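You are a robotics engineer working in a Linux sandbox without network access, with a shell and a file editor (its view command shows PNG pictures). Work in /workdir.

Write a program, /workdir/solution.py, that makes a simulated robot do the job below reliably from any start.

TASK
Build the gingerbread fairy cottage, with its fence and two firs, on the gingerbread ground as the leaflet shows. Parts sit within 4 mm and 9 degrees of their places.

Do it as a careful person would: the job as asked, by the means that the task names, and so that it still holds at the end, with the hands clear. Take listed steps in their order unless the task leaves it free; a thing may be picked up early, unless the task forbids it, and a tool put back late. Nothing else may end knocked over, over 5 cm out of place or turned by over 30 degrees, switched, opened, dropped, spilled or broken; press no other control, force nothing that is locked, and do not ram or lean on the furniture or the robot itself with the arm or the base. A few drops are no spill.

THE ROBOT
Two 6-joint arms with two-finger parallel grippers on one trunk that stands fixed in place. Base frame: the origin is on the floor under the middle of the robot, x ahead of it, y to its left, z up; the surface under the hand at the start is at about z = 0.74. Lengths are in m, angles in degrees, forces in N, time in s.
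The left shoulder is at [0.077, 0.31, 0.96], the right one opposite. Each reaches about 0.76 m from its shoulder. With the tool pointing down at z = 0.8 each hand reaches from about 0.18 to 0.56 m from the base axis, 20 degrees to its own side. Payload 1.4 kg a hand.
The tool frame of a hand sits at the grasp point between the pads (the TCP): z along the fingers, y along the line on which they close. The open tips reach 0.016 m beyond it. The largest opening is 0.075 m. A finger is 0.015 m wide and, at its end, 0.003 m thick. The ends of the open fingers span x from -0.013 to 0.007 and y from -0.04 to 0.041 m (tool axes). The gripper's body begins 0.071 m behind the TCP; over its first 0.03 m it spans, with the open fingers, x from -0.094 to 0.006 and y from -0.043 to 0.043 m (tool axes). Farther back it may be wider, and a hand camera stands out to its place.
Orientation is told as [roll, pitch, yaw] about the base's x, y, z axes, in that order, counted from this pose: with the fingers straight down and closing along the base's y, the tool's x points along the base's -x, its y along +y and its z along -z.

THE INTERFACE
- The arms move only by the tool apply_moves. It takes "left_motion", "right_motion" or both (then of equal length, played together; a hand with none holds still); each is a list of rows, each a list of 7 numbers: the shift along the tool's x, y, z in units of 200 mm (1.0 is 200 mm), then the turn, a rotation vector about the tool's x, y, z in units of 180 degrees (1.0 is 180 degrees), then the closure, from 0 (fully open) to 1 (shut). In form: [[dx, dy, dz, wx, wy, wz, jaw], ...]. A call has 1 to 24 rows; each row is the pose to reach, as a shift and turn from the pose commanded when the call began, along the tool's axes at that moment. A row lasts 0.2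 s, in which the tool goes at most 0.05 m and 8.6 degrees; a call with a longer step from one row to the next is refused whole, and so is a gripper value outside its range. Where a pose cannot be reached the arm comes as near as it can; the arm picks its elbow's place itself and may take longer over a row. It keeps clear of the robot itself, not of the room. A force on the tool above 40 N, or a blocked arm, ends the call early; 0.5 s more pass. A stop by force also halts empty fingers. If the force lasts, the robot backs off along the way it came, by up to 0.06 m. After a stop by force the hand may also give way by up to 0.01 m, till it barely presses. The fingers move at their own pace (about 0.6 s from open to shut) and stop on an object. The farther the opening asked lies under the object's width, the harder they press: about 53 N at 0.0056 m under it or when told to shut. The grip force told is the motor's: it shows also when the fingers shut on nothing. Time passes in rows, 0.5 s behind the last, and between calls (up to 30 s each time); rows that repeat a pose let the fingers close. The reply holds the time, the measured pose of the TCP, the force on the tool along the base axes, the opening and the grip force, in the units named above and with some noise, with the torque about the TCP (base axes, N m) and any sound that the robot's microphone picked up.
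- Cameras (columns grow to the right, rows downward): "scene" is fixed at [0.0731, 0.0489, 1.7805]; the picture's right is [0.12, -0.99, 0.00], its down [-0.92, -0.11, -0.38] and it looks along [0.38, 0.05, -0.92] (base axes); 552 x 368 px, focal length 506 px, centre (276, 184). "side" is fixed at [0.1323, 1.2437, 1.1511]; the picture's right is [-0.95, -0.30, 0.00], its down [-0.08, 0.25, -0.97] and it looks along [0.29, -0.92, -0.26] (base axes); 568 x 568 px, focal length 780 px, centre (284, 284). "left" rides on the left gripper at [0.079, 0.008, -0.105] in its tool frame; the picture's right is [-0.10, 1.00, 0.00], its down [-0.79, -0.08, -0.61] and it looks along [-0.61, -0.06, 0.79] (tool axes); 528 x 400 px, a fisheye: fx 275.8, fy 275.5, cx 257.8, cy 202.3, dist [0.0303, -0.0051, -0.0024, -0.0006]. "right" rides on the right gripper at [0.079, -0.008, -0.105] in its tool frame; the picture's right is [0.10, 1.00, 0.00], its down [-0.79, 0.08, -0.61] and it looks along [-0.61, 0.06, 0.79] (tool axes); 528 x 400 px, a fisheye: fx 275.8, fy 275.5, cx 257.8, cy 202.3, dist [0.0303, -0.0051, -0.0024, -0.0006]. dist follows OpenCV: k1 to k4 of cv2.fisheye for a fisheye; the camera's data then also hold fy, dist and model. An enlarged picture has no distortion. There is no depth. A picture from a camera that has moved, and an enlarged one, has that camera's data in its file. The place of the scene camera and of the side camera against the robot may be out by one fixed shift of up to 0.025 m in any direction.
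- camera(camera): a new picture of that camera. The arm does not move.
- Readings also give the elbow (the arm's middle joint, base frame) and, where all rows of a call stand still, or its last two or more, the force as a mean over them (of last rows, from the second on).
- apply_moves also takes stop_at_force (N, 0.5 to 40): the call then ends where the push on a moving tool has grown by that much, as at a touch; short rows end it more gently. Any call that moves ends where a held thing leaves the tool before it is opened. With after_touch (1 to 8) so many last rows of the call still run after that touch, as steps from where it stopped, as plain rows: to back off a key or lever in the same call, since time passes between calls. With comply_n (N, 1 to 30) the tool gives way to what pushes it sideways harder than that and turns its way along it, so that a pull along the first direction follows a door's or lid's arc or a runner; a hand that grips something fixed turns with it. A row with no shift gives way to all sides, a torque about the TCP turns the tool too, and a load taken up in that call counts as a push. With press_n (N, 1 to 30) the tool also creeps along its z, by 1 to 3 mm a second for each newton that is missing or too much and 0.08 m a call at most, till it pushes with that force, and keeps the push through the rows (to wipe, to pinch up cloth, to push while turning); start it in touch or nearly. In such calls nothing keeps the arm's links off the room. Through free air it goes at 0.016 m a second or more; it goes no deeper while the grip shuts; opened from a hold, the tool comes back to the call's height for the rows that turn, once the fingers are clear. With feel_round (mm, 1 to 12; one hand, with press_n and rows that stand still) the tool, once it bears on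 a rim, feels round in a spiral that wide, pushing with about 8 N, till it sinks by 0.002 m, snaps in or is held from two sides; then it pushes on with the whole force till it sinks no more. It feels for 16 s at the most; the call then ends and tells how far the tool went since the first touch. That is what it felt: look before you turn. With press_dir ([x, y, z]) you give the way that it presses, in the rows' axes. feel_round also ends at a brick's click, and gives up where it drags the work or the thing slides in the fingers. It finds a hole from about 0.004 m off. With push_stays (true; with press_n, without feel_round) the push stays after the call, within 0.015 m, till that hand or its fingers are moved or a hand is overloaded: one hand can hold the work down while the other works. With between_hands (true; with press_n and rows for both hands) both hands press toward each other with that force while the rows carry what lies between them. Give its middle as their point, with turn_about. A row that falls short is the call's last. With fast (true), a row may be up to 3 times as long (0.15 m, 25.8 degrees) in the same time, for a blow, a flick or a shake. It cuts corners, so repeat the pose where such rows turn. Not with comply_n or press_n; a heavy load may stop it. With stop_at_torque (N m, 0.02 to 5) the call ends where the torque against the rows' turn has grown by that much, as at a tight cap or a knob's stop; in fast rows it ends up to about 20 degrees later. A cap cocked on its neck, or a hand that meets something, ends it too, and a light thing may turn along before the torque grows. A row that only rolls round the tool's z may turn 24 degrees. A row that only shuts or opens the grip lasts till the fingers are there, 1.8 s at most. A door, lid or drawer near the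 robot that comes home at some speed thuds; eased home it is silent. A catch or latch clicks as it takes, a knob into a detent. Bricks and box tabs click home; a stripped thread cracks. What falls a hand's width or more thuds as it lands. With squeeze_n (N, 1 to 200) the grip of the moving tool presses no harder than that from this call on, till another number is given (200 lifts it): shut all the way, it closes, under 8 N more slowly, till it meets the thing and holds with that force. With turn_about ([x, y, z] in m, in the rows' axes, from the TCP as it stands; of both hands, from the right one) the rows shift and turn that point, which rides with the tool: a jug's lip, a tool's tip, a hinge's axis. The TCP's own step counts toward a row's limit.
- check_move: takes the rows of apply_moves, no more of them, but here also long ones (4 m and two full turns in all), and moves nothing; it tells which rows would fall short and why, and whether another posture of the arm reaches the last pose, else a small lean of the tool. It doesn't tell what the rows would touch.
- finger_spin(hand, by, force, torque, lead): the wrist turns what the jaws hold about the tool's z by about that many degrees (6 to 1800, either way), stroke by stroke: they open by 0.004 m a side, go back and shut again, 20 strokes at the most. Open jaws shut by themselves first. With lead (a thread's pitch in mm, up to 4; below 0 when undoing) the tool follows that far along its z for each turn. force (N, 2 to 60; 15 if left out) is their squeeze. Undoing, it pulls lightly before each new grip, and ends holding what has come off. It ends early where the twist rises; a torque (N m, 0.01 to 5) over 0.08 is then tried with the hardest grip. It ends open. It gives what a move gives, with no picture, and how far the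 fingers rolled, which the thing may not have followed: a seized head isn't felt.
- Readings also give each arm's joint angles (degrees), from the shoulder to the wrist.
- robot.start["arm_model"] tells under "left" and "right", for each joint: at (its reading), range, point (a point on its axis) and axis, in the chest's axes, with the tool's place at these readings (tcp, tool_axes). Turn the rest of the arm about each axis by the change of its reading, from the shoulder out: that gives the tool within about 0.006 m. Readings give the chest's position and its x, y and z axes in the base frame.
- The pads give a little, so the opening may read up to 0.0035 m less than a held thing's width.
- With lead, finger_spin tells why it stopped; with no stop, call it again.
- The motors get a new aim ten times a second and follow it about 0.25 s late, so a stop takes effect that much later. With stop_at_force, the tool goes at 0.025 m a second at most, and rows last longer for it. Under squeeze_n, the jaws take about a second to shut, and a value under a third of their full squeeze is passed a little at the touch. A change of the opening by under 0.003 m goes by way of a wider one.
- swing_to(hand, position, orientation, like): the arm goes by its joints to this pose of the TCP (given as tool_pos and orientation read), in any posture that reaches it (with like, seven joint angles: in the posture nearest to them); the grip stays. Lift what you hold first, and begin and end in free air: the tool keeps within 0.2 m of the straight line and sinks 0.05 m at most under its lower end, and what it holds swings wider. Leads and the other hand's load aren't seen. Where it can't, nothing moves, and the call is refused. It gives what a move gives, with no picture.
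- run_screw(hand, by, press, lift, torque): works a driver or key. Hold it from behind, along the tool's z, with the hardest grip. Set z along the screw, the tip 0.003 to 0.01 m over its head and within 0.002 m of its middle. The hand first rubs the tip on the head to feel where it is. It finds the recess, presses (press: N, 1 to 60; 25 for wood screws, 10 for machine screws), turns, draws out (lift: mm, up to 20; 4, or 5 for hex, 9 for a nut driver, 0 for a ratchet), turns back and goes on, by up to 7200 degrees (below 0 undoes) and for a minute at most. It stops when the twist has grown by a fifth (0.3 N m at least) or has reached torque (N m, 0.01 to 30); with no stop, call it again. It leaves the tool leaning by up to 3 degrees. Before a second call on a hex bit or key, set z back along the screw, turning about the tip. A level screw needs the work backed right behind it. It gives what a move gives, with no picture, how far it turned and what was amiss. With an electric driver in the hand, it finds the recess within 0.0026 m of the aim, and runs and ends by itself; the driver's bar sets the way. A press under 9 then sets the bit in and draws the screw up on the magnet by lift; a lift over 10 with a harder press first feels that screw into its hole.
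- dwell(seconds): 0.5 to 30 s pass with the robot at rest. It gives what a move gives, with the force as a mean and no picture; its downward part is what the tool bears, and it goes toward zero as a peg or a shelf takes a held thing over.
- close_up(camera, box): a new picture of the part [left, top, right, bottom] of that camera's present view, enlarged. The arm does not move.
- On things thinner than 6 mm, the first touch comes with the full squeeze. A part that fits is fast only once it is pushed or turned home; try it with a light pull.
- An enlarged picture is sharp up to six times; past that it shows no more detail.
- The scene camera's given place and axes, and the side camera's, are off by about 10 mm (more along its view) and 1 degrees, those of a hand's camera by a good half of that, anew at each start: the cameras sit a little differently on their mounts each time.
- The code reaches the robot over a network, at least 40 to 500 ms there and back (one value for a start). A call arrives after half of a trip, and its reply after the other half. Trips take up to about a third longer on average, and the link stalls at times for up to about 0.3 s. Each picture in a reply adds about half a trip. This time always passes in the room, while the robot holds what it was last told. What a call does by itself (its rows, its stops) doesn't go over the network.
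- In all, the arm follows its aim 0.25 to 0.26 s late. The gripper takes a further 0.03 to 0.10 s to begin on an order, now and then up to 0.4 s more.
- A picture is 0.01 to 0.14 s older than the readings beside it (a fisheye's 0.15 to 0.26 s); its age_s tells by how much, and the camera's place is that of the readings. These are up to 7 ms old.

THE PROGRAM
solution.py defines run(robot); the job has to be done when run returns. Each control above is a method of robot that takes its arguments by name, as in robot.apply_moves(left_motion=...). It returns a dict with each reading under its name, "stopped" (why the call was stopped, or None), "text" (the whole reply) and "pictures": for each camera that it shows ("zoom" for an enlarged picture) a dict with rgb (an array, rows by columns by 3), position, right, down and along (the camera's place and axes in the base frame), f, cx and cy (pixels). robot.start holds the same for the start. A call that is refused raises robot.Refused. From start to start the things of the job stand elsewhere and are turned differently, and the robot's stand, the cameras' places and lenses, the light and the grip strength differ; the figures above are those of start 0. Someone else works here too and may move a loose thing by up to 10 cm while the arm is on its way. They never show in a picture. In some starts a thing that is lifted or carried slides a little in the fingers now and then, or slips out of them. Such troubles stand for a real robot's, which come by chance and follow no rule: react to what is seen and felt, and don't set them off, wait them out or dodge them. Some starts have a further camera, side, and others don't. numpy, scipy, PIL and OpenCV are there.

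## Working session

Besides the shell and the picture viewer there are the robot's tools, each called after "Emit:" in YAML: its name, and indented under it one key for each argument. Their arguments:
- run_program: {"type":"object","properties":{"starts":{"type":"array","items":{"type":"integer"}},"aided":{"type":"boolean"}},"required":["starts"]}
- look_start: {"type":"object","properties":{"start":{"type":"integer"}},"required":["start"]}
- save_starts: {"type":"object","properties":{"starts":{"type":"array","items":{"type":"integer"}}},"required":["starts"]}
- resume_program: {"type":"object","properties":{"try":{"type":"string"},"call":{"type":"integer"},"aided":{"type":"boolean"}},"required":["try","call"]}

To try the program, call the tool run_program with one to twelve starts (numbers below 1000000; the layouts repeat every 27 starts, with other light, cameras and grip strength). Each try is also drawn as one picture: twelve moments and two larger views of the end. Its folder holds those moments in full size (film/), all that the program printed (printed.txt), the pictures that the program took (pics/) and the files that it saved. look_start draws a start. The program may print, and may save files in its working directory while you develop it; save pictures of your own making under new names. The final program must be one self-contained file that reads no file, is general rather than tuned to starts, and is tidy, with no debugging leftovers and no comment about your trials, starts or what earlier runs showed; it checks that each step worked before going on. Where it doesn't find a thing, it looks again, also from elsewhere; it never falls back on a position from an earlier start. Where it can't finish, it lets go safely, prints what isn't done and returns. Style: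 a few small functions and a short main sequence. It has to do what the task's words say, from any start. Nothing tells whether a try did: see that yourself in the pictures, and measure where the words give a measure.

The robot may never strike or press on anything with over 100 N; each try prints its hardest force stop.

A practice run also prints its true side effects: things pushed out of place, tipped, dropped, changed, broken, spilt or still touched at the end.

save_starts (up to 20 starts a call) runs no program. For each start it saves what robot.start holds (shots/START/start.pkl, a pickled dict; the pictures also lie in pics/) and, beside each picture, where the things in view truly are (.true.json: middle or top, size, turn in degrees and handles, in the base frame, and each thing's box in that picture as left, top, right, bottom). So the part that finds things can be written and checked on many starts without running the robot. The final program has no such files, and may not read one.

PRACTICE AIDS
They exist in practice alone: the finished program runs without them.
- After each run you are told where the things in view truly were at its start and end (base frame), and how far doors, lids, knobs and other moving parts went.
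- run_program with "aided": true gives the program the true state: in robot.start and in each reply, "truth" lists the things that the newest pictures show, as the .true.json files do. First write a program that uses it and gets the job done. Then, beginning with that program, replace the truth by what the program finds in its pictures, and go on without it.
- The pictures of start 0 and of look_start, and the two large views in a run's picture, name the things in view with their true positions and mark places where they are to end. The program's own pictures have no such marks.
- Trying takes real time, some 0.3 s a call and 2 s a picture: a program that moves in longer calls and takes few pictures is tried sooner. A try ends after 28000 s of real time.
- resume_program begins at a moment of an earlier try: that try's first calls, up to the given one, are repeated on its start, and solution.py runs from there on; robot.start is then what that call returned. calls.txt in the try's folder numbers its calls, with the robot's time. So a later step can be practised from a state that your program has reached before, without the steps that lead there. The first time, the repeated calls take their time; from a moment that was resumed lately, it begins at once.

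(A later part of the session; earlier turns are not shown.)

```bash
cd /workdir && cat src/40_arm.py src/60_look.py src/65_find.py
```

```text
# ---------------------------------------------------------------- the arms

LIMITS = np.array([[-148, 173], [-88, 118], [34, 175], [-88, 88], [2, 178], [-118, 118]])
UPPER_ARM, FOREARM, KINK = 264, np.hypot(245, 60), np.arctan2(60, 245)
DOWN = spin(Y, 180)
WIDEST = 75
STICK = np.array([0.6, 1, 1.2, 1, 0.9, 0.9])  # how far each joint's aim has to move before the joint follows
LAG = np.array([0.08, 0.3, 0.1, 0.1, 0.2, 0.12])  # how far a slowly moving joint trails its aim


def chain(side, q):
    """The frames of shoulder, elbow, forearm's end, wrist and tool at the joint angles q."""
    q = np.moveaxis(q, -1, 0)
    shoulder = shift(60, 300 * side, 960) @ spin(Z, -side * q[0]) @ shift(20) @ spin(Y, q[1])
    elbow = shoulder @ shift(z=UPPER_ARM) @ spin(Y, q[2])
    bend = elbow @ shift(-60, 0, 245) @ spin(Y, q[3])
    wrist = bend @ shift(z=74) @ spin(X, side * (90 - q[4]))
    return shoulder, elbow, bend, wrist, wrist @ spin(Z, -side * q[5]) @ shift(44, 0, 166.5)


def joints(side, T):
    """The joint angles for tool poses; too far a pose gives a straight elbow."""
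    x, y, z = np.moveaxis(put(T, np.array([[-44, 0, -166.5]]))[..., 0, :] - (60, 300 * side, 960), -1, 0)
    turn = np.arctan2(y, x)
    R = spin(Z, -np.degrees(turn)) @ T
    pitch = np.arctan2(R[..., 0, 2], R[..., 2, 2]) % (2 * np.pi)
    lean, roll = np.arcsin(-R[..., 1, 2].clip(-1, 1)), np.arctan2(R[..., 1, 0], R[..., 1, 1])
    out, up = np.hypot(x, y) - 20 - 74 * np.sin(pitch), z - 74 * np.cos(pitch)
    fold = np.arccos(((out ** 2 + up ** 2 - UPPER_ARM ** 2 - FOREARM ** 2) / (2 * UPPER_ARM * FOREARM)).clip(-1, 1))
    lift = np.arctan2(out, up) - np.arctan2(FOREARM * np.sin(fold), UPPER_ARM + FOREARM * np.cos(fold))
    angles = -side * turn, lift, fold + KINK, pitch - lift - fold - KINK, np.pi / 2 - side * lean, -side * roll
    return np.degrees(np.stack(angles, -1))


def ease(q):
    """How many degrees the joints keep from their limits."""
    return np.minimum(q - LIMITS[:, 0], LIMITS[:, 1] - q).min(-1)


def box_distance(points, low, high):
    return np.maximum(np.subtract(low, points), points - high).max(-1)


class Hand:
    """The shape of a gripper with its camera, in the tool's frame."""
    middle, radius, covers = np.array([0, 0, -95]), 135, ()
    corners = np.r_[grid((-97, 7), (-45, 45), (-69, -100)), grid((65, 110), (-25, 25), (-95, -150)),
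                    grid((-76, -12), (-32, 32), (-205,))]

    def __init__(self, opening):
        self.opening = opening
        self.tips = grid((-7, 7), (-opening / 2 - 3, opening / 2 + 3), (16,))

    def distance(self, points):
        x, y, z = np.moveaxis(points, -1, 0)
        side, back = np.abs(y) - self.opening / 2, np.interp(z, (-62, -47, -26, 16), (-95, -65, -41, -7))
        finger = np.max([x - 7, 0.75 * (back - x), z - 16, -71 - z, -side, side - 3 - 0.15 * (16 - z)], 0)
        motor = np.max([np.hypot(x + 44, y) - 32, z + 100, -205 - z], 0)
        boxes = [box_distance(points, *ends) for ends in (((-97, -45, -100), (7, 45, -69)),
                 ((65, -25, -150), (110, 25, -95)), ((-44, -15, -145), (65, 15, -120)))]
        return np.min([finger, motor, *boxes], 0)

    def cloud(self):
        points = grid(np.arange(-97, 112, 8), np.arange(-56, 57, 8), np.arange(-200, 17, 8))
        fingers = grid((-6, 6), (-self.opening / 2 - 2, self.opening / 2 + 2), np.arange(16, -40, -5))
        return np.r_[points[np.abs(self.distance(points) + 3) < 4], self.tips, fingers]


@functools.cache
def hand(opening):
    return Hand(opening)


def camera_pose(picture):
    T = pose(np.multiply(picture["position"], 1000))
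    T[:3, :3] = Rotation.from_matrix(np.transpose([picture[k] for k in ("right", "down", "along")])).as_matrix()
    return T


class Arm:
    """One arm. q is what its motors read and aim is what they were last told; T is where the tool truly is."""

    def __init__(self, robot, name):
        self.robot, self.name, self.side = robot, name, 1 if name == "left" else -1
        self.offset, self.base = np.zeros(6), np.eye(4)
        self.load = self.grasp = None
        self.bound = np.zeros((0, 4, 4))  # poses of the tool that it is about to take
        self.read(robot.start)
        self.aim, self.opening = self.q, self.width
        self.lens = robot.start["pictures"][name]
        self.mount = self.told_mount = inv(self.T) @ camera_pose(self.lens)

    def told(self, q):
        return chain(self.side, q)[-1]

    def tool(self, q):
        return self.base @ self.told(q + self.offset)

    def solve(self, T):
        return joints(self.side, inv(self.base) @ T) - self.offset

    @property
    def T(self):
        return self.tool(self.q)

    @property
    def hand(self):
        return hand(round(max(self.opening, self.width)))

    @property
    def grip(self):
        return Grip(self.load.shape, self.grasp, max(self.width + 1, 7))

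    def balls(self, q):
        """The middles of balls of 50 mm radius that cover the links."""
        _, elbow, bend, wrist, _ = (self.base @ link for link in chain(self.side, q + self.offset))
        return np.concatenate([put(elbow, np.array([[0, 0, -90], [0, 0, 0], [-60, 0, 70], [-60, 0, 150]])),
                               put(bend, np.array([[0, 0, 0], [-60, 0, 74]])), put(wrist, np.zeros((1, 3)))], -2)

    def call(self, control, **arguments):
        try:
            return getattr(self.robot, control)(**arguments)
        except self.robot.Refused as refusal:
            raise Trouble(f"the {self.name} arm refused: {refusal}") from refusal

    def read(self, reply):
        told = pose(np.multiply(reply[self.name + "_tool_pos"], 1000))
        told[:3, :3] = Rotation.from_euler("xyz", reply[self.name + "_orientation"], degrees=True).as_matrix()
        self.note(told @ DOWN)
        self.width, self.squeeze = reply[self.name + "_width"] * 1000, reply[self.name + "_finger_force"]

    def note(self, told):
        self.q = joints(self.side, told)
        if self.load:
            self.load.T = self.T @ inv(self.grasp)

    def anchor(self):
        """Tells the arm to stay where it is, so that its aim is known."""
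        self.aim, T = self.q, self.told(self.q)
        angles = Rotation.from_matrix((T @ inv(DOWN))[:3, :3]).as_euler("xyz", degrees=True)
        self.read(self.call("swing_to", hand=self.name, position=(T[:3, 3] / 1000).tolist(), orientation=angles.tolist()))

    def play(self, path, **options):
        """Plays joint angles, one set to a row."""
        for part in np.array_split(np.asarray(path), -(-len(path) // 24)):
            steps = gap(self.told(self.aim), self.told(part)) / (200, 200, 200, 180, 180, 180)
            rows = np.c_[steps, np.full(len(steps), np.clip(1 - self.opening / WIDEST, 0, 1))]
            reply = self.call("apply_moves", **{self.name + "_motion": rows.tolist()}, **options)
            self.aim = part[-1]
            self.read(reply)
            halted = reply["stopped"] or next((key for key in reply if "out of reach" in key), None)
            if halted:
                self.read(self.call("dwell", seconds=2))
                self.anchor()
            if self.load and self.width < 2.5:
                lost, self.load = self.load, None
                raise Trouble(f"the {lost.shape.name} slipped out of the {self.name} hand")
            if halted:
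                raise Trouble(f"the {self.name} arm was stopped: {halted}")

    def follow(self, path, pace=1.0, rest=0):
        """Goes along close-set joint angles, starting and ending gently."""
        path = np.r_[[self.aim], path]
        T = self.told(path)
        steps = gap(T[:-1], T[1:])
        effort = np.max([norm(steps[:, :3]) / 46, norm(steps[:, 3:]) / 8, np.abs(np.diff(path, axis=0)).max(1) / 12], 0)
        marks = np.r_[0, np.cumsum(effort + 1e-9)]
        rows = np.cumsum([0.5] + [1] * int(marks[-1] / pace) + [0.5] + [0] * rest)
        self.play(np.transpose([np.interp(rows / rows[-1] * marks[-1], marks, column) for column in path.T]))

    def slide(self, T, pace=0.6, rest=0):
        """Takes the tool straight to the pose."""
        start = self.tool(self.aim)
        path = self.solve(start @ nudge(np.linspace(0, gap(start, T), 12)[1:]))
        if ease(path).min() < 0:
            raise Trouble(f"the {self.name} arm is at the end of its reach")
        self.follow(path, pace, rest)

    def stroke(self, start, end, beyond, trim):
        """Goes slowly from start to end and some mm beyond, so that every joint arrives with its friction taken up.

        trim is added to the joints' aim. Gives how far beyond the end the tool got, and the joints' miss apart from that.
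        """
        way = unit(end[:3, 3] - start[:3, 3])
        first, last, far = self.solve(np.array([start, end, pose(way * beyond) @ end]))
        sense = np.where(last - first > -0.02, 1, -1)
        first -= sense * np.maximum(0, STICK - 0.6 * np.abs(last - first))
        self.play(np.r_[[first], np.linspace(first, last, 8), np.linspace(last, far, 4)[1:]] + sense * LAG + trim)
        passed = way @ (self.T - end)[:3, 3]
        return passed, self.solve(pose(way * passed) @ end) - self.q

    def jaws(self, opening, rows=1):
        self.opening = opening
        self.play([self.aim] * rows)

    def clasp(self):
        """Shuts the fingers gently, for gingerbread dents. Where it gives under them, the call ends early and is repeated."""
        self.opening = 0
        for _ in range(3):
            with contextlib.suppress(Trouble):
                return self.play([self.aim] * 8, squeeze_n=7)

    def photo(self, target, radius):
        """An enlarged picture of a ball of space."""
        x, y, z = put(inv(self.T @ self.mount), target[None])[0]
        size = np.array(self.lens["rgb"].shape[1::-1])
        spot = self.lens["f"] * np.arctan2(np.hypot(x, y), z) * unit(np.array([x, y])) + (self.lens["cx"], self.lens["cy"])
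        half = np.clip(self.lens["f"] * np.arctan2(radius, norm(np.array([x, y, z]))), 40, 190)
        spot = spot.clip(half, size - half)
        box = np.r_[spot - half, spot + half].round().tolist()
        picture = self.call("close_up", camera=self.name, box=box)["pictures"]["zoom"]
        self.note(camera_pose(picture) @ inv(self.told_mount))
        return picture
# ---------------------------------------------------------------- looking

def snap(room, arm, target, radius):
    picture = arm.photo(target, radius)
    return View(picture, arm.T @ arm.mount, target, [(hand(round(each.width)), each.T) for each in room.arms], DENTED if room.handled else COLOURS)


def rows_between(q, others):
    """Roughly how many rows the way between postures takes."""
    return np.abs((others - q) / (5, 5, 6, 8, 8, 8)).max(-1)


def free_stands(room, arm, target, near, far, count=120):
    """Postures that see the target and are clear of everything, the nearest first, with the camera's places."""
    for farther in 1, 1.4, 2:
        q, eyes = room.stands(arm, target, near, far * farther)
        order = np.argsort(rows_between(arm.q, q) + RANDOM.exponential(12, len(q)))[:round(count * farther ** 2)]
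        order = order[room.clearance(arm, q[order], room.obstacles(arm)) > 25] if len(q) else order
        if len(order):
            return q[order], eyes[order]
    raise Trouble(f"the {arm.name} camera finds no place to look from")


def overlook(room, arm, target, radius, heading):
    """A picture of a patch of the table, steeply from above and as nearly as can be along the heading."""
    q, eyes = free_stands(room, arm, target, 1.5 * radius, 2.3 * radius, 300)
    astray = np.degrees(np.arccos(unit(eyes - target) @ (spin(Z, heading) @ spin(Y, -35))[:3, 2]))
    room.travel(arm, q[np.argmax(norm(eyes - target) / radius * 20 - astray - rows_between(arm.q, q) / 3)], rest=1)
    return snap(room, arm, target, radius)


def vantage(room, arm, parts, target, radius, eyes_before=()):
    """Moves the camera to where it tells most about the parts, beyond what earlier pictures tell."""
    q, eyes = free_stands(room, arm, target, max(170, 2.2 * radius), max(330, 3.5 * radius), 200)
    other = room.other(arm)
    blockers = room.blockers(but=parts) + [(part.shape, part.T) for part in parts] + [(other.hand, other.T)]
    before = [0.3 * np.eye(6) + sum(insight(part.shape, part.T, eye, blockers) for eye in eyes_before) for part in parts]
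    merit = [sum(np.linalg.slogdet(old + insight(part.shape, part.T, eye, blockers))[1] for part, old in zip(parts, before))
             for eye in thin(eyes, 45)]
    q = thin(q, 45)
    room.travel(arm, q[np.argmax(merit - 0.04 * rows_between(arm.q, q))], rest=1)


def calibrate(room, sightings):
    """Finds the ground's pose, and each arm's joint offsets, camera mount and base, that explain the sightings."""
    first = room.ground.T
    usual = np.r_[0, 0.6, np.zeros(14), -0.55, 0]
    leeway = np.r_[0.7, 0.5, 0.6, 4, 3, 3.5, 5, 5, 9, 0.5, 0.5, 0.5, 20, 10, 5, 0.5, 0.4, 0.1]

    def errors(numbers):
        T = room.ground.T = first @ nudge(numbers[36:])
        rows = [numbers[:36], [(T[2, 3] - LAWN) / 0.5], T[:2, 2] / 0.002]
        for arm, own in zip(room.arms, usual + leeway * numbers[:36].reshape(2, 18)):
            foot = shift(60, 300 * arm.side, 960)
            arm.offset, arm.mount, arm.base = own[:6], arm.told_mount @ nudge(own[6:12]), foot @ nudge(own[12:]) @ inv(foot)
            rows.append((arm.tool(REST) - arm.told(REST))[:3, 3] / 6)
            if sightings[arm]:
                q, seen = map(np.array, zip(*sightings[arm]))
                rows.append((gap(T, arm.tool(q) @ arm.mount @ seen) / np.repeat([0.7, 0.15], 3)).ravel())
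        return np.concatenate(rows)

    errors(least_squares(errors, np.zeros(42), loss="soft_l1", f_scale=2).x)


def glimpse(robot):
    """Roughly where the fixed camera sees the ground; failing that, the middle of the table."""
    middle, picture = np.array([460, 50, LAWN]), robot.camera(camera="scene")["pictures"]["scene"]
    view = View(picture, camera_pose(picture), middle)
    T, rating, _ = best_pose(GROUND, guesses(view, GROUND, rests(GROUND)), [view])
    return np.r_[T[:2, 3], LAWN] if rating > 0.6 else middle


def sight_ground(room, view, rough):
    """The ground's pose in the camera's frame, or None. rough is how unsure it is, from 0 to 1, or None for anywhere."""
    if room.ground.T is None or rough is None:
        poses = guesses(view, GROUND, rests(GROUND))
    else:
        poses = room.ground.T @ nudge(RANDOM.normal(size=(8000, 6)) * (30, 30, 10, 2, 2, 3) * rough)
    for T in seek(GROUND, poses, np.array([6, 6, 10, 2, 2, 3]), [view])[0][:3] if len(poses) else ():
        (T,), agreement = fit([(GROUND, T, (30, 30, 30, 6, 6, 6), FIRM)], [view], reaches=(8, 6, 4, 3, 2, 1.5, 1, 1))
        if agreement.min() > 0.4:
            return inv(view.T) @ T
    return None


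def learn_arms(room, lead):
    """Finds the ground, and from how it looks in several postures learns where the hands and cameras truly are."""
    sightings = {arm: [] for arm in room.arms}
    for arm in room.arms:
        for look in range(20):
            target = lead + RANDOM.normal(size=3) * (12, 12, 0) * look if room.ground.T is None else room.ground.T[:3, 3]
            rough = 0.4 if sightings[arm] else 1
            q, _ = free_stands(room, arm, target, 280, 420, 300)
            novelty = np.min([norm((q - old) * (1, 1, 1, 1, 1, 0.6)) for old, _ in sightings[arm] + [(arm.q, 0)]], 0)
            room.travel(arm, q[np.argmax(novelty * bool(look) - rows_between(arm.q, q))], rest=1)
            view = snap(room, arm, target, 160 + 50 * rough)
            seen = sight_ground(room, view, rough)
            if seen is not None:
                sightings[arm].append((arm.q, seen))
                room.ground.T = view.T @ seen if room.ground.T is None else room.ground.T
                calibrate(room, sightings)
                room.fence_off_leaflet()
            if len(sightings[arm]) == 6:
                break
        else:
            raise Trouble("the ground is not to be found")
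        room.park(arm)


# ---------------------------------------------------------------- finding and measuring the parts

PATCHES = [(560, 400), (330, 500), (330, 250), (540, -230), (330, -130), (560, -30), (560, 170), (330, -380), (560, -450)]


def masked(room, views, but=()):
    for view in views:
        view.blockers = view.hands + room.blockers(but)
    return views


def rests(shape, fallen=False):
    """The ways in which a loose thing rests: lying on the table, a board or the lawn, standing in a rack, or as it fell."""
    if shape is GROUND:
        return np.array([shift(z=LAWN)])
    if shape is ROLL:
        poses = [shift(z=z + 6.5) @ UPRIGHT for z in (TABLE, TABLE + 8, LAWN)]
    else:
        poses = [shift(z=z + 3.5) for z in (TABLE, TABLE + 8, LAWN)] + [shift(z=RACKED) @ UPRIGHT] * (0 if shape is ROOF else 4)
    if not fallen:
        return np.array(poses)
    tilted = spin(X, RANDOM.uniform(0, 70, 700) + 90 * (shape is ROLL)) @ spin(Z, RANDOM.uniform(0, 360, 700))
    tilted[:, 2, 3] = RANDOM.choice((TABLE, RACK), 700) - put(tilted, shape.cloud)[..., 2].min(1)
    return np.r_[poses * 70, tilted]


def best_pose(shape, poses, views):
    """The best pose bred from the given ones, with its rating and its agreement."""
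    if not len(poses):
        return None, 0, 0
    poses, ratings = seek(shape, poses, np.full(6, 3.0), views)
    (T,), agreement = fit([(shape, poses[0], [4] * 6, FIRM)], views, reaches=(4, 3, 2, 1.5, 1))
    return T, ratings[0], agreement.mean()


def overlaps(room, shape, T):
    """Whether a pose fills the same space as a part that is known."""
    return any(np.mean(part.shape.distance(put(inv(part.T) @ T, shape.cloud)) < 1) > 0.15 for part in room.known())


def identify(room, arm, wanted, lead, overview):
    """Looks closer at a lead, and notes which of the wanted parts it is. Tells if it is any."""
    rivals = {part.shape: part for part in wanted if part.T is None and part.shape.colour == lead.shape.colour}
    views, radius = [overview], lead.shape.radius + 35
    for least in 0.45, 0.42, 0.38:
        vantage(room, arm, [lead], lead.centre, radius, [view.T[:3, 3] for view in views[-1:]])
        views, results = masked(room, [views[-1], snap(room, arm, lead.centre, radius)]), []
        for shape, part in rivals.items():
            poses = guesses(views[-1], shape, rests(shape, room.handled))
            poses = np.r_[poses[norm(put(poses, shape.middle[None])[:, 0] - lead.centre) < 50], [lead.T] * 20]
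            T, rating, agreement = best_pose(shape, poses, views)
            results.append((rating * (not overlaps(room, shape, T)), agreement, part, T))
        rating, agreement, part, T = max(results, key=lambda result: result[0] * result[1])
        if rating * agreement > least and agreement > 0.4:
            room.found(part, T)
            return True
        if rating < 0.7:
            break
        lead = Part(part.shape, T)
    return False


def follow_leads(room, arm, wanted, overview, least):
    """Looks closer at whatever in the overview resembles a wanted part with at least that rating and agreement."""
    for shape in dict.fromkeys(part.shape for part in wanted):
        mistaken = []
        while any(part.T is None and part.shape is shape for part in wanted) and len(mistaken) < 3:
            overview.blockers = overview.hands + room.blockers() + mistaken
            T, *merits = best_pose(shape, guesses(overview, shape, rests(shape, room.handled)), [overview])
            if np.any(np.less(merits, least)):
                break
            if not identify(room, arm, wanted, Part(shape, T), overview):
                mistaken.append((shape, T))


def search(room, wanted, patches):
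    """Looks over the patches of the table, each time round from another side and less choosily, until all are found."""
    for heading, least in (0, (0.8, 0.3)), (60, (0.7, 0.15)), (-60, (0.6, 0)):
        for x, y in patches:
            arm = room.free_arm(y)
            with contextlib.suppress(Trouble):
                follow_leads(room, arm, wanted, overlook(room, arm, np.array([x, y, LAWN]), 200, heading), least)
            if all(part.T is not None for part in wanted):
                return
    raise Trouble("not to be found: " + ", ".join(part.shape.name for part in wanted if part.T is None))


def level(T):
    """The pose of the ground, made to lie flat on the table."""
    return shift(T[0, 3], T[1, 3], LAWN) @ spin(Z, np.degrees(np.arctan2(T[1, 0], T[0, 0])))


def measure(room, parts, views):
    """Fits the parts to the views, as the last camera sees them, seeking round about if need be. Tells if all agree."""
    poses, views = [level(part.T) if part is room.ground else part.T for part in parts], masked(room, views, but=parts)
    doubts = [(6, 6, 2, 0.12, 0.12, 3) if part is room.ground else (6, 6, 6, 4, 4, 4) for part in parts]
    for _ in range(2):
        fitted, agreement = fit([(part.shape, T, off, part.squash) for part, T, off in zip(parts, poses, doubts)], views)
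        best = np.sort(agreement)[:, -2:]
        agreed = (best[:, -1] > 0.4) & (best[:, 0] > 0.2)
        if agreed.all():
            for part, T in zip(parts, fitted):
                room.found(part, T)
            return True
        for k in np.nonzero(~agreed)[0]:
            spread = (25, 25, 2, 1, 1, 6) if parts[k] is room.ground else (9, 9, 9, 9, 9, 9)
            middle = pose(parts[k].shape.middle)
            about = parts[k].T @ middle @ nudge(RANDOM.normal(size=(20000, 6)) * spread) @ inv(middle)
            poses[k] = seek(parts[k].shape, about, np.full(6, 3.0), views)[0][0]
    return False


def examine(room, arm, parts, views, least=1, wanted=lambda: True):
    """Measures the parts in at least so many views; the arm adds pictures from new places until they show what is wanted."""
    while not (len(views) >= least and measure(room, parts, views) and wanted()):
        if len(views) == least + 2:
            return False
        target, radius = parts[0].centre, parts[0].shape.radius + 23 * len(parts)
        vantage(room, arm, parts, target, radius, [view.T[:3, 3] for view in views])
        views.insert(0, snap(room, arm, target, radius))
    return True


def locate_ground(room):
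    """Measures the ground, and looks for it if it has been moved. Gives the views that show it."""
    arm, views = room.free_arm(room.ground.T[1, 3]), []
    if examine(room, arm, [room.ground], views):
        return views
    for heading in 0, 60, -60, 30, -30:
        view = overlook(room, arm, room.ground.T[:3, 3], 240, heading)
        seen = sight_ground(room, view, None)
        if seen is not None:
            room.found(room.ground, view.T @ seen)
            return [view]
    raise Trouble("the ground is not to be found")


def search_again(room, part):
    """Searches for a part that is not where it was, and for the loose ones round it, which may have gone with it."""
    spot = part.centre[:2]
    last = {other: other.T for other in room.known() if other is part or
            not other.built and not room.holder(other) and norm(other.centre[:2] - spot) < 190}
    for other in last:
        other.T = None
    with contextlib.suppress(Trouble):
        search(room, list(last), sorted([tuple(spot)] + PATCHES, key=lambda patch: norm(patch - spot)))
    missing = [other for other in last if other.T is None]
    for other in missing:
        other.T = last[other]
    if part in missing:
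        raise Trouble(f"the {part.shape.name} is not to be found")


def locate(room, part):
    """Measures a part that no hand holds, with the ground if it stands on it. Gives the views that show it."""
    for again in False, True:
        if again:
            search_again(room, part)
        on_ground = norm(part.centre - put(room.ground.T @ part.place, part.shape.middle[None])[0]) < 35
        parts, views = [part] + [room.ground] * bool(on_ground), []
        if examine(room, room.free_arm(part.centre[1]), parts, views, least=len(parts)):
            return views
    raise Trouble(f"the {part.shape.name} cannot be made out")


def survey(room):
    """Finds all the parts."""
    search(room, room.parts, PATCHES)
    room.fence_off_leaflet()
    room.racks = [Part(part.shape, part.T) for part in room.parts if part.shape not in (ROOF, ROLL)]
    room.handled = True
```

```bash
cd /workdir && cat src/30_vision.py; cat dev/log.py dev/exp24.py; cat mk.sh build.sh
```

```text
# ---------------------------------------------------------------- measuring in pictures

# log(red / green) and log(green / blue) of each material under neutral light, and how far they may stray
COLOURS = dict(ginger=(0.42, 0.42, 0.16), red=(0.73, 0.16, 0.22), fir=(-0.26, 0.48, 0.14), lawn=(-0.1, 0.52, 0.14),
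               cocoa=(0.33, 0.18, 0.12), wafer=(0.19, 0.48, 0.11))
DENTED = dict(COLOURS, red=(0.64, 0.19, 0.24), fir=(-0.17, 0.44, 0.18))  # the same once fingers have left their mark
FIRM = np.zeros(3)  # the squash of a thing that no hand has gripped


class View:
    """An undistorted picture with the pose of its camera, and the hands and other things that may hide something."""

    def __init__(self, picture, T, target, hands=(), colours=COLOURS):
        self.T, self.f, self.centre = T, float(picture["f"]), np.float32([picture["cx"], picture["cy"]])
        self.range, self.colours = norm(target - T[:3, 3]), colours
        self.hands = self.blockers = list(hands)
        rgb = cv2.GaussianBlur(np.float32(picture["rgb"]), (0, 0), 0.8)
        red, green, blue = cv2.split(np.log(rgb + 3))
        self.layers = cv2.merge([red - green, green - blue, green / 2, np.log(rgb[..., 2] + 30)])

    def pixels(self, seen):
        """Where points of the camera's frame show."""
        return self.centre + self.f * seen[..., :2] / np.maximum(seen[..., 2:], 1)


def sample(image, pixels):
    pixels = np.float32(pixels)
    return cv2.remap(image, pixels[..., 0], pixels[..., 1], cv2.INTER_LINEAR)


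def likeness(layers, colour):
    """From 0 to 1, how well a colour matches a material."""
    *wanted, leeway = colour
    return 1 / (1 + (norm(layers[..., :2] - np.float32(wanted)) / leeway) ** 4)


def in_sight(eye, points, blockers):
    """Which points no blocker hides. A blocker is a shape with its pose."""
    free = np.ones(len(points), bool)
    for shape, T in blockers:
        local = put(inv(T), np.r_[points, [eye]])
        start, way, length = local[:-1], unit(local[-1] - local[:-1]), norm(local[-1] - local[:-1]) - 35
        nearest = np.einsum("ni,ni->n", shape.middle - start, way)
        near = np.nonzero(free & (norm(start + nearest[:, None] * way - shape.middle) < shape.radius))[0]
        steps = (nearest[near, None] + np.arange(-shape.radius, shape.radius, 5)).clip(3, length[near, None])
        free[near] = shape.distance(start[near, None] + steps[..., None] * way[near, None]).min(1) > -1
    return free


def features(shape, T, eye, blockers, every=1):
    """The icing and the outlines that show from the eye: (is icing, colour, rows of place, direction, outward).

    Left out are outlines with icing in front of them, and a foot that may stand in a rack.
    """
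    local = put(inv(T), eye[None])[0]
    facing = np.einsum("ni,ni->n", shape.icing[:, 2], unit(local - shape.icing[:, 0]))
    groups = [(True, shape.prisms[0].colour, shape.icing[facing > 0.2][::every])]
    beads = shape.icing[facing > -0.02, 0][::every] - local
    for prism, edges in zip(shape.prisms, shape.edges):
        outline = edges[np.einsum("nki,ni->nk", edges[:, 2:], local - edges[:, 0]).prod(1) < 0][::every]
        rays = outline[:, 0] - local
        depth = unit(rays) @ beads.T
        outline = outline[~np.any((norm(beads) ** 2 - depth ** 2 < 2 ** 2) & (depth < norm(rays)[:, None]), 1)]
        groups.append((False, prism.colour, np.concatenate([outline[:, :2], outline[:, 2:].sum(1, keepdims=True)], 1)))
    points = put(T, np.concatenate([rows[:, 0] for _, _, rows in groups]))
    standing = put(T, shape.cloud)[:, 2].max() > LAWN + 25
    free = in_sight(eye, points, blockers) & (points[:, 2] > (RACK + 1) * standing)
    shares = np.split(free, np.cumsum([len(rows) for _, _, rows in groups]))
    return [(icing, colour, rows[share]) for (icing, colour, rows), share in zip(groups, shares) if share.any()]


def insight(shape, T, eye, blockers):
    """What a picture from the eye would tell about a pose, as an information matrix."""
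    total, local = np.zeros((6, 6)), put(inv(T), eye[None])[0]
    for icing, _, rows in features(shape, T, eye, blockers, every=4):
        across = unit(np.cross(rows[:, 1], local - rows[:, 0]))
        J = np.c_[across, np.cross(rows[:, 0] - shape.middle, across) / shape.radius]
        total += J.T @ J * (1 if icing else 0.4)
    return total * 300 / norm(local - shape.middle)


def trace(view, seen, icing, colour, rows, reach):
    """Seeks each feature across its line, up to reach from where the pose seen from the camera puts it.

    Gives rows of the place on the shape, the line's normal in the picture and the pixel found,
    and how many features lie in the picture at all.
    """
    place = put(seen, rows[:, 0])
    pixel, ahead, outward = (view.pixels(place + step) for step in
                             (0, rows[:, 1] @ seen[:3, :3].T, rows[:, 2] @ seen[:3, :3].T))
    normal = unit(ahead - pixel) @ np.array([[0, 1], [-1, 0]])
    normal *= np.where(np.einsum("ni,ni->n", normal, outward - pixel) < 0, -1, 1)[:, None]
    shown = np.all((pixel > 4) & (pixel < np.array(view.layers.shape[1::-1]) - 5), 1)
    if not shown.any():
        return np.zeros((0, 7)), 0
    rows, pixel, normal = rows[shown], pixel[shown], normal[shown]
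    step = max(0.25 * view.f / np.median(place[:, 2]), 0.4)  # pixels for a quarter of a mm
    span = 8 if icing else 5
    count = round(4 * reach) + span
    offsets = np.arange(-count, count + 1) * step
    profile = sample(view.layers, pixel[:, None] + offsets[:, None] * normal[:, None])
    match = likeness(profile, view.colours[colour])
    before, here, after = np.s_[:, :-2 * span], np.s_[:, span:-span], np.s_[:, 2 * span:]
    if icing:
        bright = gaussian_filter1d(profile[..., 3], 2, axis=1)
        gate = (bright[here] - np.maximum(bright[before], bright[after])) * np.maximum(match[before], match[after]) / 0.3
        strength = bright[here]
    else:
        strength = norm(gaussian_filter1d(profile[..., :3], 1.5, axis=1, order=1))[here]
        gate = match[before] - match[after] / (1 + (norm(profile[before] - profile[after]) / 0.45) ** 4)
    peak = (strength[:, 1:-1] >= strength[:, :-2]) & (strength[:, 1:-1] > strength[:, 2:]) & (gate[:, 1:-1] > 0.3)
    offsets = offsets[span:-span]
    merit = peak * np.minimum(gate[:, 1:-1], 1) * (2 - np.abs(offsets[1:-1]) / offsets[-1])
    found = np.nonzero(peak.any(1))[0]
    best = merit[found].argmax(1) + 1
    a, b, c = (strength[found, best + k] for k in (-1, 0, 1))
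    offset = offsets[best] + step * 0.5 * (a - c) / (a - 2 * b + c)
    return np.c_[rows[found, 0], normal[found], pixel[found] + offset[:, None] * normal[found]], len(rows)


def misses(view, seen, traced):
    """By how many mm the traced features miss, and how that changes with the thing's pose and size and the camera's pose."""
    place, normal = put(seen, traced[:, :3]), traced[:, 3:5]
    miss = np.einsum("ni,ni->n", view.pixels(place) - traced[:, 5:], normal) * place[:, 2] / view.f
    slope = np.c_[normal, -np.einsum("ni,ni->n", normal, place[:, :2]) / place[:, 2]]
    own, point = slope @ unit(seen[:3, :3].T).T, traced[:, :3] * norm(seen[:3, :3].T)
    return miss, np.c_[own, np.radians(np.cross(point, own)), own * point, -slope, -np.radians(np.cross(place, slope))]


def fit(things, views, reaches=(5, 4, 3, 2, 1.5, 1, 1)):
    """Adjusts things and cameras together until the shapes lie on the pictures; the last camera stays as it is.

    things: for each its shape, its presumed pose, how far that may be off (six numbers, own axes)
    and by what share it may be squashed along each axis. Each picture's blur may shift all outlines a little.
    Gives the poses, and for each thing and view the share of its features that agree.
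    """
    shapes, count = [thing[0] for thing in things], len(things)
    poses = presumed = np.array([thing[1] for thing in things] + [view.T for view in views])
    doubts = np.full((len(poses), 9), 1e-4)
    doubts[:count] += [np.r_[off, squash] for _, _, off, squash in things]
    extra = usual = -0.5 * doubts[:, 6:]  # the strain of a thing, the blur of a picture
    doubts[count:-1, :6], doubts[count:, 6] = (1.5, 1.5, 1.5, 0.3, 0.3, 0.3), 0.2
    groups = [(k, count + j, group) for k, shape in enumerate(shapes) for j, view in enumerate(views)
              for group in features(shape, poses[k], view.T[:3, 3], [*zip(shapes, poses), *view.blockers])]

    def seen(k, j):
        return views[j - count], inv(poses[j]) @ poses[k] * np.exp([*extra[k], 0])

    for reach in reaches:
        traces = [(k, j, not group[0], *trace(*seen(k, j), *group, reach)) for k, j, group in groups]
        for _ in range(3):
            H, g = np.diag(doubts.ravel() ** -2), (np.c_[gap(presumed, poses), extra - usual] / doubts ** 2).ravel()
            agree, shown = np.zeros((count, len(views))), np.full((count, len(views)), 20.0)
            for k, j, outline, traced, number in traces:
                miss, J = misses(*seen(k, j), traced)
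                miss, J = miss + outline * extra[j, 0], np.c_[J, np.full(len(J), outline)]
                at, weighted = np.r_[9 * k:9 * k + 9, 9 * j:9 * j + 7], J.T * (2 / (1 + (miss / (0.35 * reach)) ** 2) ** 2)
                H[np.ix_(at, at)] += weighted @ J
                g[at] += weighted @ miss
                agree[k, j - count] += np.sum(np.abs(miss) < 0.6)
                shown[k, j - count] += number
            change = -np.linalg.solve(H, g).reshape(-1, 9)
            poses, extra = poses @ nudge(change[:, :6]), extra + change[:, 6:]
    return poses[:count], agree / shown


# ---------------------------------------------------------------- seeking in pictures

def unexplained(view):
    """A mask of the pixels that no blocker covers."""
    mask = np.ones(view.layers.shape[:2], np.uint8)
    for shape, T in view.blockers:
        for cover in shape.covers:
            seen = put(inv(view.T) @ T, cover)
            if seen[:, 2].min() > 20:
                cv2.fillPoly(mask, [np.int32(view.pixels(seen))], 0)
    return cv2.erode(mask, np.ones((3, 3), np.uint8))


def hints(view, shape):
    """Maps of a picture for a shape's probes (its material, its second material, icing), and its pixels to the mm."""
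    scale = view.f / view.range
    kernel = np.ones((2 * round(2 * scale) + 3,) * 2, np.uint8)
    lines = cv2.morphologyEx(view.layers[..., 3], cv2.MORPH_TOPHAT, kernel)
    maps = [likeness(view.layers, view.colours[prism.colour]) for prism in (shape.prisms[0], shape.prisms[-1])]
    maps[0] = cv2.morphologyEx(maps[0], cv2.MORPH_CLOSE, kernel)
    maps.append((lines / 0.35).clip(0, 1) * maps[0])
    return cv2.merge(maps) * unexplained(view)[..., None], scale


def guesses(view, shape, rests, count=30000):
    """Poses that put a point of the shape on a pixel of its colour; rests are its poses but for place and heading."""
    rows, columns = np.nonzero(hints(view, shape)[0][..., 0] > 0.6)
    if len(rows) < 30:
        return np.zeros((0, 4, 4))
    rays = lifted((np.c_[columns, rows] - view.centre)[RANDOM.integers(len(rows), size=count)] / view.f, 1) @ view.T[:3, :3].T
    poses = spin(Z, RANDOM.uniform(0, 360, count)) @ RANDOM.choice(rests, count)
    points = put(poses, RANDOM.choice(shape.probes[shape.probes[:, 3] > 0, :3], (count, 1)))[:, 0]
    poses[:, :3, 3] += view.T[:3, 3] + rays * (points[:, 2:] - view.T[2, 3]) / np.minimum(rays[:, 2:], -0.1) - points
    return poses


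def rating(shape, poses, views, maps, every):
    """How well the shape's probes, in each of the poses, match the pictures."""
    points, weights = shape.probes[::every, :3], shape.probes[::every, 3:] * every
    total = np.zeros(len(poses))
    for view, image in zip(views, maps):
        for first in range(0, len(poses), 2000):
            seen = np.float32(inv(view.T) @ poses[first:first + 2000])
            seen[np.einsum("ni,ni->n", seen[:, :3, 2], seen[:, :3, 3]) > 0, :, 2] *= -1  # the face towards the camera
            found = sample(image, view.pixels(put(seen, points)))
            total[first:first + 2000] += found.reshape(len(seen), -1) @ weights.ravel()
    return total / len(views)


def seek(shape, poses, spread, views):
    """The best few poses that can be bred from the given ones, varied by spread along their own axes."""
    sharp = [hints(view, shape) for view in views]
    for blur, rounds in (3, ((7, 1500, 0), (2, 200, 1), (2, 100, 0.6))), (1, ((1, 60, 0.5), (1, 30, 0.3), (1, 6, 0.15))):
        maps = [cv2.GaussianBlur(image, (0, 0), blur * scale) for image, scale in sharp]
        for every, keep, scale in rounds:
            if scale:
                changes = nudge(RANDOM.normal(size=(1500 // len(poses) + 1, len(poses), 6)) * spread * scale)
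                poses = np.r_[poses, (poses @ changes).reshape(-1, 4, 4)]
            poses = poses[np.argsort(-rating(shape, poses, views, maps, every))]
            cells = np.round(put(poses, shape.middle[None])[:, 0] / 12)
            _, firsts = np.unique(cells, axis=0, return_index=True)
            poses = poses[np.union1d(np.sort(firsts)[:keep // 2], np.arange(min(keep // 2, len(poses))))]
    return poses, rating(shape, poses, views, maps, 1)


import sys
np.set_printoptions(precision=1, suppress=True, linewidth=200)
_log = open('log.txt', 'w'); _ms = open('meas.pkl', 'wb'); SPY = None; ROOM = None
def L(*a): print(f'{SPY.n:4d} {SPY.t:6.0f} cpu{time.process_time():4.0f}', *a, file=_log, flush=True)
def wrap(owner, name, after):
    old = owner[name] if isinstance(owner, dict) else getattr(owner, name)
    def new(*a, **k):
        try: r = old(*a, **k)
        except Trouble as e: L(name, 'TROUBLE', e); raise
        after(r, *a, **k); return r
    owner.__setitem__(name, new) if isinstance(owner, dict) else setattr(owner, name, new)
G_ = globals()
def state(room):
    return dict(arms=[{k: getattr(a, k) for k in ('offset', 'base', 'mount', 'told_mount', 'aim', 'q', 'opening', 'width', 'grasp', 'lens')} for a in room.arms],
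                loads=[room.parts.index(a.load) if a.load else None for a in room.arms], ground=room.ground.T, parts=[{k: v for k, v in vars(p).items() if k not in ('shape', 'th')} for p in room.parts], colours=room.handled, leaflet=room.leaflet, racks=[(p.shape.name, p.T) for p in room.racks])
def restore(room, s):
    for a, d, k in zip(room.arms, s['arms'], s['loads']): a.__dict__.update(d); a.load = None if k is None else room.parts[k]
    room.ground.T, room.leaflet = s['ground'], s['leaflet']
    room.handled = s['colours'] is True or isinstance(s['colours'], dict) and s['colours'] == DENTED; room.racks = [Part(next(p.shape for p in room.parts if p.shape.name == n), T) for n, T in s.get('racks', [])] or [Part(p.shape, e['T']) for p, e in zip(room.parts, s['parts']) if p.shape not in (ROOF, ROLL) and e['T'] is not None and not e['built']]
    for p, e in zip(room.parts, s['parts']): vars(p).update(e)
def keep(room, tag): L('STATE', tag); pickle.dump(state(room), open(f'state{SPY.n}.pkl', 'wb'))
def _snap(v, room, arm, *a): v.call = SPY.n; v.truth = SPY.truth
wrap(G_, 'snap', _snap)
_LASTFIT = [None]
wrap(G_, 'fit', lambda r, *a, **k: _LASTFIT.__setitem__(0, r))
_measure = measure
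def measure(room, parts, views, **k):
    before = [p.T for p in parts]; ok = _measure(room, parts, views, **k); ag = _LASTFIT[0][1]
    L('measure', ok, [v.call for v in views], *[f'{p.shape.name} {np.array2string(a, precision=2)} moved {gap(b @ pose(p.shape.middle), p.T @ pose(p.shape.middle))}' for p, b, a in zip(parts, before, ag)])
    pickle.dump(dict(n=SPY.n, ok=ok, names=[p.shape.name for p in parts], before=before, squash=[p.squash for p in parts], after=[p.T for p in parts], views=[(v.call, v.T, v.range, [(getattr(s, 'name', None) or s.opening, T) for s, T in v.blockers]) for v in views]), _ms); _ms.flush()
    return ok
wrap(G_, 'best_pose', lambda r, shape, poses, views: r[1] > 0.8 and r[2] > .25 and L(' pose', shape.name, [getattr(v, 'call', 0) for v in views], put(r[0], shape.middle[None])[0], f'{r[1]:.2f} {r[2]:.2f}'))
wrap(G_, 'identify', lambda r, room, arm, wanted, lead, views: L('identify', lead.shape.name, r, 'left', sum(p.T is None for p in wanted)))
def _plan(h, room, part, *a, **k):
    t = ''
    while isinstance(h, Hold): g = h.grip; t += f' {h.arm.name} w{g.width:.0f} tips {put(g.T, np.array([[0, 0, 16]]))[0]} z {np.array2string(g.T[:3, 2], precision=2)} cost {h.cost:.1f};'; h = h.then
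    L('plan', part.shape.name, t)
wrap(G_, 'plan', _plan)
wrap(Arm, 'stroke', lambda r, arm, start, end, beyond, trim: L(f'  stroke passed {r[0]:.1f} sq {arm.width:.1f}/{arm.squeeze:.0f}', 'load' if arm.load else 'tool', gap(end @ inv(arm.grasp), arm.load.T) if arm.load else gap(end, arm.T), 'F', SPY.last[arm.name + '_contact_force']))
for _n in ('push_home', 'start_in', 'lay_on'):
    wrap(G_, _n, lambda r, arm, part, goal, *a, _n=_n: L('  ' + _n, r, gap(goal, part.T), 'F', SPY.last[arm.name + '_contact_force']))
def _seated(r, room, part):
    off = offset(room, part, part.shape.middle)
    if norm(off[:3]) < 60: L('seated', part.shape.name, r, off)
wrap(G_, 'seated', _seated)
wrap(G_, 'straighten', lambda r, room, part, v: L('straightened', part.shape.name))
wrap(G_, 'best_pull', lambda r, room: L('pull', r, room.ground.T[:2, 3], round(np.degrees(np.arctan2(room.ground.T[1, 0], room.ground.T[0, 0])))))
wrap(G_, 'bring_near', lambda r, room: keep(room, 'drawn'))
wrap(G_, 'tow', lambda r, room, riders, ways, pull, v: L('towed', riders[0].shape.name, pull, riders[0].centre, [a.q - a.aim for a in room.arms]))
wrap(G_, 'let_go', lambda r, room, arm, g: L('  let_go', arm.name, round(arm.opening)))
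for _n in ('approach', 'meeting', 'vantage', 'locate_ground', 'search_again', 'set_down'): wrap(G_, _n, lambda *a, **k: None)
def true_errors():
    things = [(t, *truth_pose(t)) for t in SPY.truth or ()]; G = [T for t, s, T in things if s is GROUND]; out = []
    for t, s, T in things if G else ():
        if s is None or s is GROUND: continue
        c = put(inv(G[0]), np.array([t['centre']]) * 1e3)[0]
        off = min((c - put(p, s.middle[None])[0] for step in LEAFLET for sh, p, _ in step if sh is s), key=norm)
        if norm(off) < 40: out.append(f"{s.name[:4]}{np.array2string(off, precision=0)}t{t['tilt']}")
    return ' '.join(out)
wrap(G_, 'carry_in', lambda r, room, part, *a, **k: L('TRUE', true_errors()))
wrap(G_, 'build', lambda r, room, part, **k: keep(room, ('checked ' if k else 'built ') + part.shape.name))
wrap(Arm, 'clasp', lambda r, arm: L(f'  clasp -> {arm.width:.1f}', SPY.last[arm.name + '_finger_force']))
wrap(G_, 'survey', lambda r, room: keep(room, 'surveyed'))
wrap(G_, 'learn_arms', lambda r, room, lead: (keep(room, 'learnt'), L([(a.offset, gap(a.told_mount, a.mount)) for a in room.arms])))
_init = Room.__init__
def _roominit(self, robot):
    global ROOM
    _init(self, robot); ROOM = self
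Room.__init__ = _roominit
_run = run
def run(robot):
    global SPY
    SPY = Spy(robot)
    try: _run(SPY)
    except Enough: pass
    except Exception: traceback.print_exc(file=sys.stdout)
    L('end'); print(f'end t={SPY.t:.0f} calls={SPY.n} cpu={time.process_time():.0f} built={sum(p.built for p in ROOM.parts)}', true_errors())
class Enough(Exception): pass
MAXT = [9]; _print = print
def print(*a, **k):
    _print(*a, **k)
    if 'trying again' in str(a[0]):
        L('RETRY', *a); MAXT[0] -= 1
        if not MAXT[0]: raise Enough
G8 = [0.476, 0.065]
_assemble = assemble
if 1:
    def assemble(room):
        if not any('ground' in t['name'] and norm(np.array(t['centre'][:2]) - G8) < 0.004 for t in SPY.start.get('truth', [])): return _assemble(room)
        for k in (9, 10, 11, 5):
            part = room.parts[k]
            if k != 10:
              try:
                views = locate(room, part)
                hold = cheapest([h for h in pickups(room, part) if h.grip.by_neck], part); arm = hold.arm
                pick(room, hold, part, views)
                arm.slide(shift(0, 0, 70) @ arm.tool(arm.aim))
                arm.slide(shift(-120, 0, 0) @ arm.tool(arm.aim))
                T0 = arm.tool(arm.aim)
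                for ang in 0, 25, 50, -25, -50, 0:
                    try: arm.slide(T0 @ shift(z=10) @ spin(Y, ang) @ shift(z=-10), rest=3)
                    except Trouble: continue
                    snap(room, arm, part.centre, 70)
                    t = min(SPY.truth, key=lambda t: norm(np.array(t['centre']) * 1e3 - part.centre))
                    L('EXP', part.shape.name, hold.grip.T[:3, 2], ang, 'rigid tilt', round(np.degrees(np.arccos(part.T[2, 1]))), t['name'], t.get('tilt'), arm.width)
                if k == 9: set_down(room, arm)
              except Trouble as e: L('EXP trouble', e)
            build(room, part)
#!/bin/bash
cd /workdir; ./build.sh dev/rec.py dev/log.py "$@"; cd dev; python3 smoke.py 2>&1 | tail -5
#!/bin/bash
# build.sh [dev appendix...] : main.py = src/*.py ; solution.py = main.py (+ appendix)
cd /workdir; cat src/*.py > main.py
if [ "$1" = none ]; then exit; fi
cat main.py $@ > solution.py
```

```bash
cd /workdir; cat src/10_geometry.py | head -40; cat dev/ed.py; ls runs* -d 2>/dev/null; ls
```

```text
"""Builds the gingerbread fairy cottage in the order of its leaflet.

Every part is found and measured by fitting its outline and icing to pictures of the hand cameras.
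One hand carries a part while the other watches it go into its place.
Lengths are in mm and angles in degrees; a pose is a 4 x 4 matrix, or a stack of them.
"""
import contextlib
import copy
import functools

import cv2
import numpy as np
from scipy.ndimage import gaussian_filter1d
from scipy.optimize import least_squares
from scipy.spatial.transform import Rotation

X, Y, Z = np.eye(3)
TABLE, RACKED, RACK, LAWN = 740.0, 746.0, 758.0, 762.0  # heights: table, foot of a racked plate, a rack, the ground
RANDOM = np.random.default_rng(1)


class Trouble(Exception):
    """A step did not work."""


# ---------------------------------------------------------------- poses

def pose(origin=(0, 0, 0), turn=(0, 0, 0)):
    """The pose with this origin and this rotation vector."""
    origin, turn = np.broadcast_arrays(np.asarray(origin, float), np.asarray(turn, float))
    T = np.zeros(origin.shape[:-1] + (4, 4))
    axes = Rotation.from_rotvec(np.radians(turn).reshape(-1, 3)).as_matrix()
    T[..., :3, :3] = axes.reshape(origin.shape + (3,))
    T[..., :3, 3] = origin
    T[..., 3, 3] = 1
    return T


def spin(axis, angle):
    """The pose turned about X, Y or Z."""
def sub(f,a,b):
    s=open(f).read();assert s.count(a)==1,(f,a,s.count(a));open(f,'w').write(s.replace(a,b))
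def between(f,a,b,new):
    s=open(f).read();i=s.index(a);j=s.index(b,i+1) if b else len(s);open(f,'w').write(s[:i]+new+s[j:])
runs
build.sh
dev
lg
ls_truth.py
main.py
mk.sh
mont.py
pics
runs
shots
solution.py
src
start0
v
```

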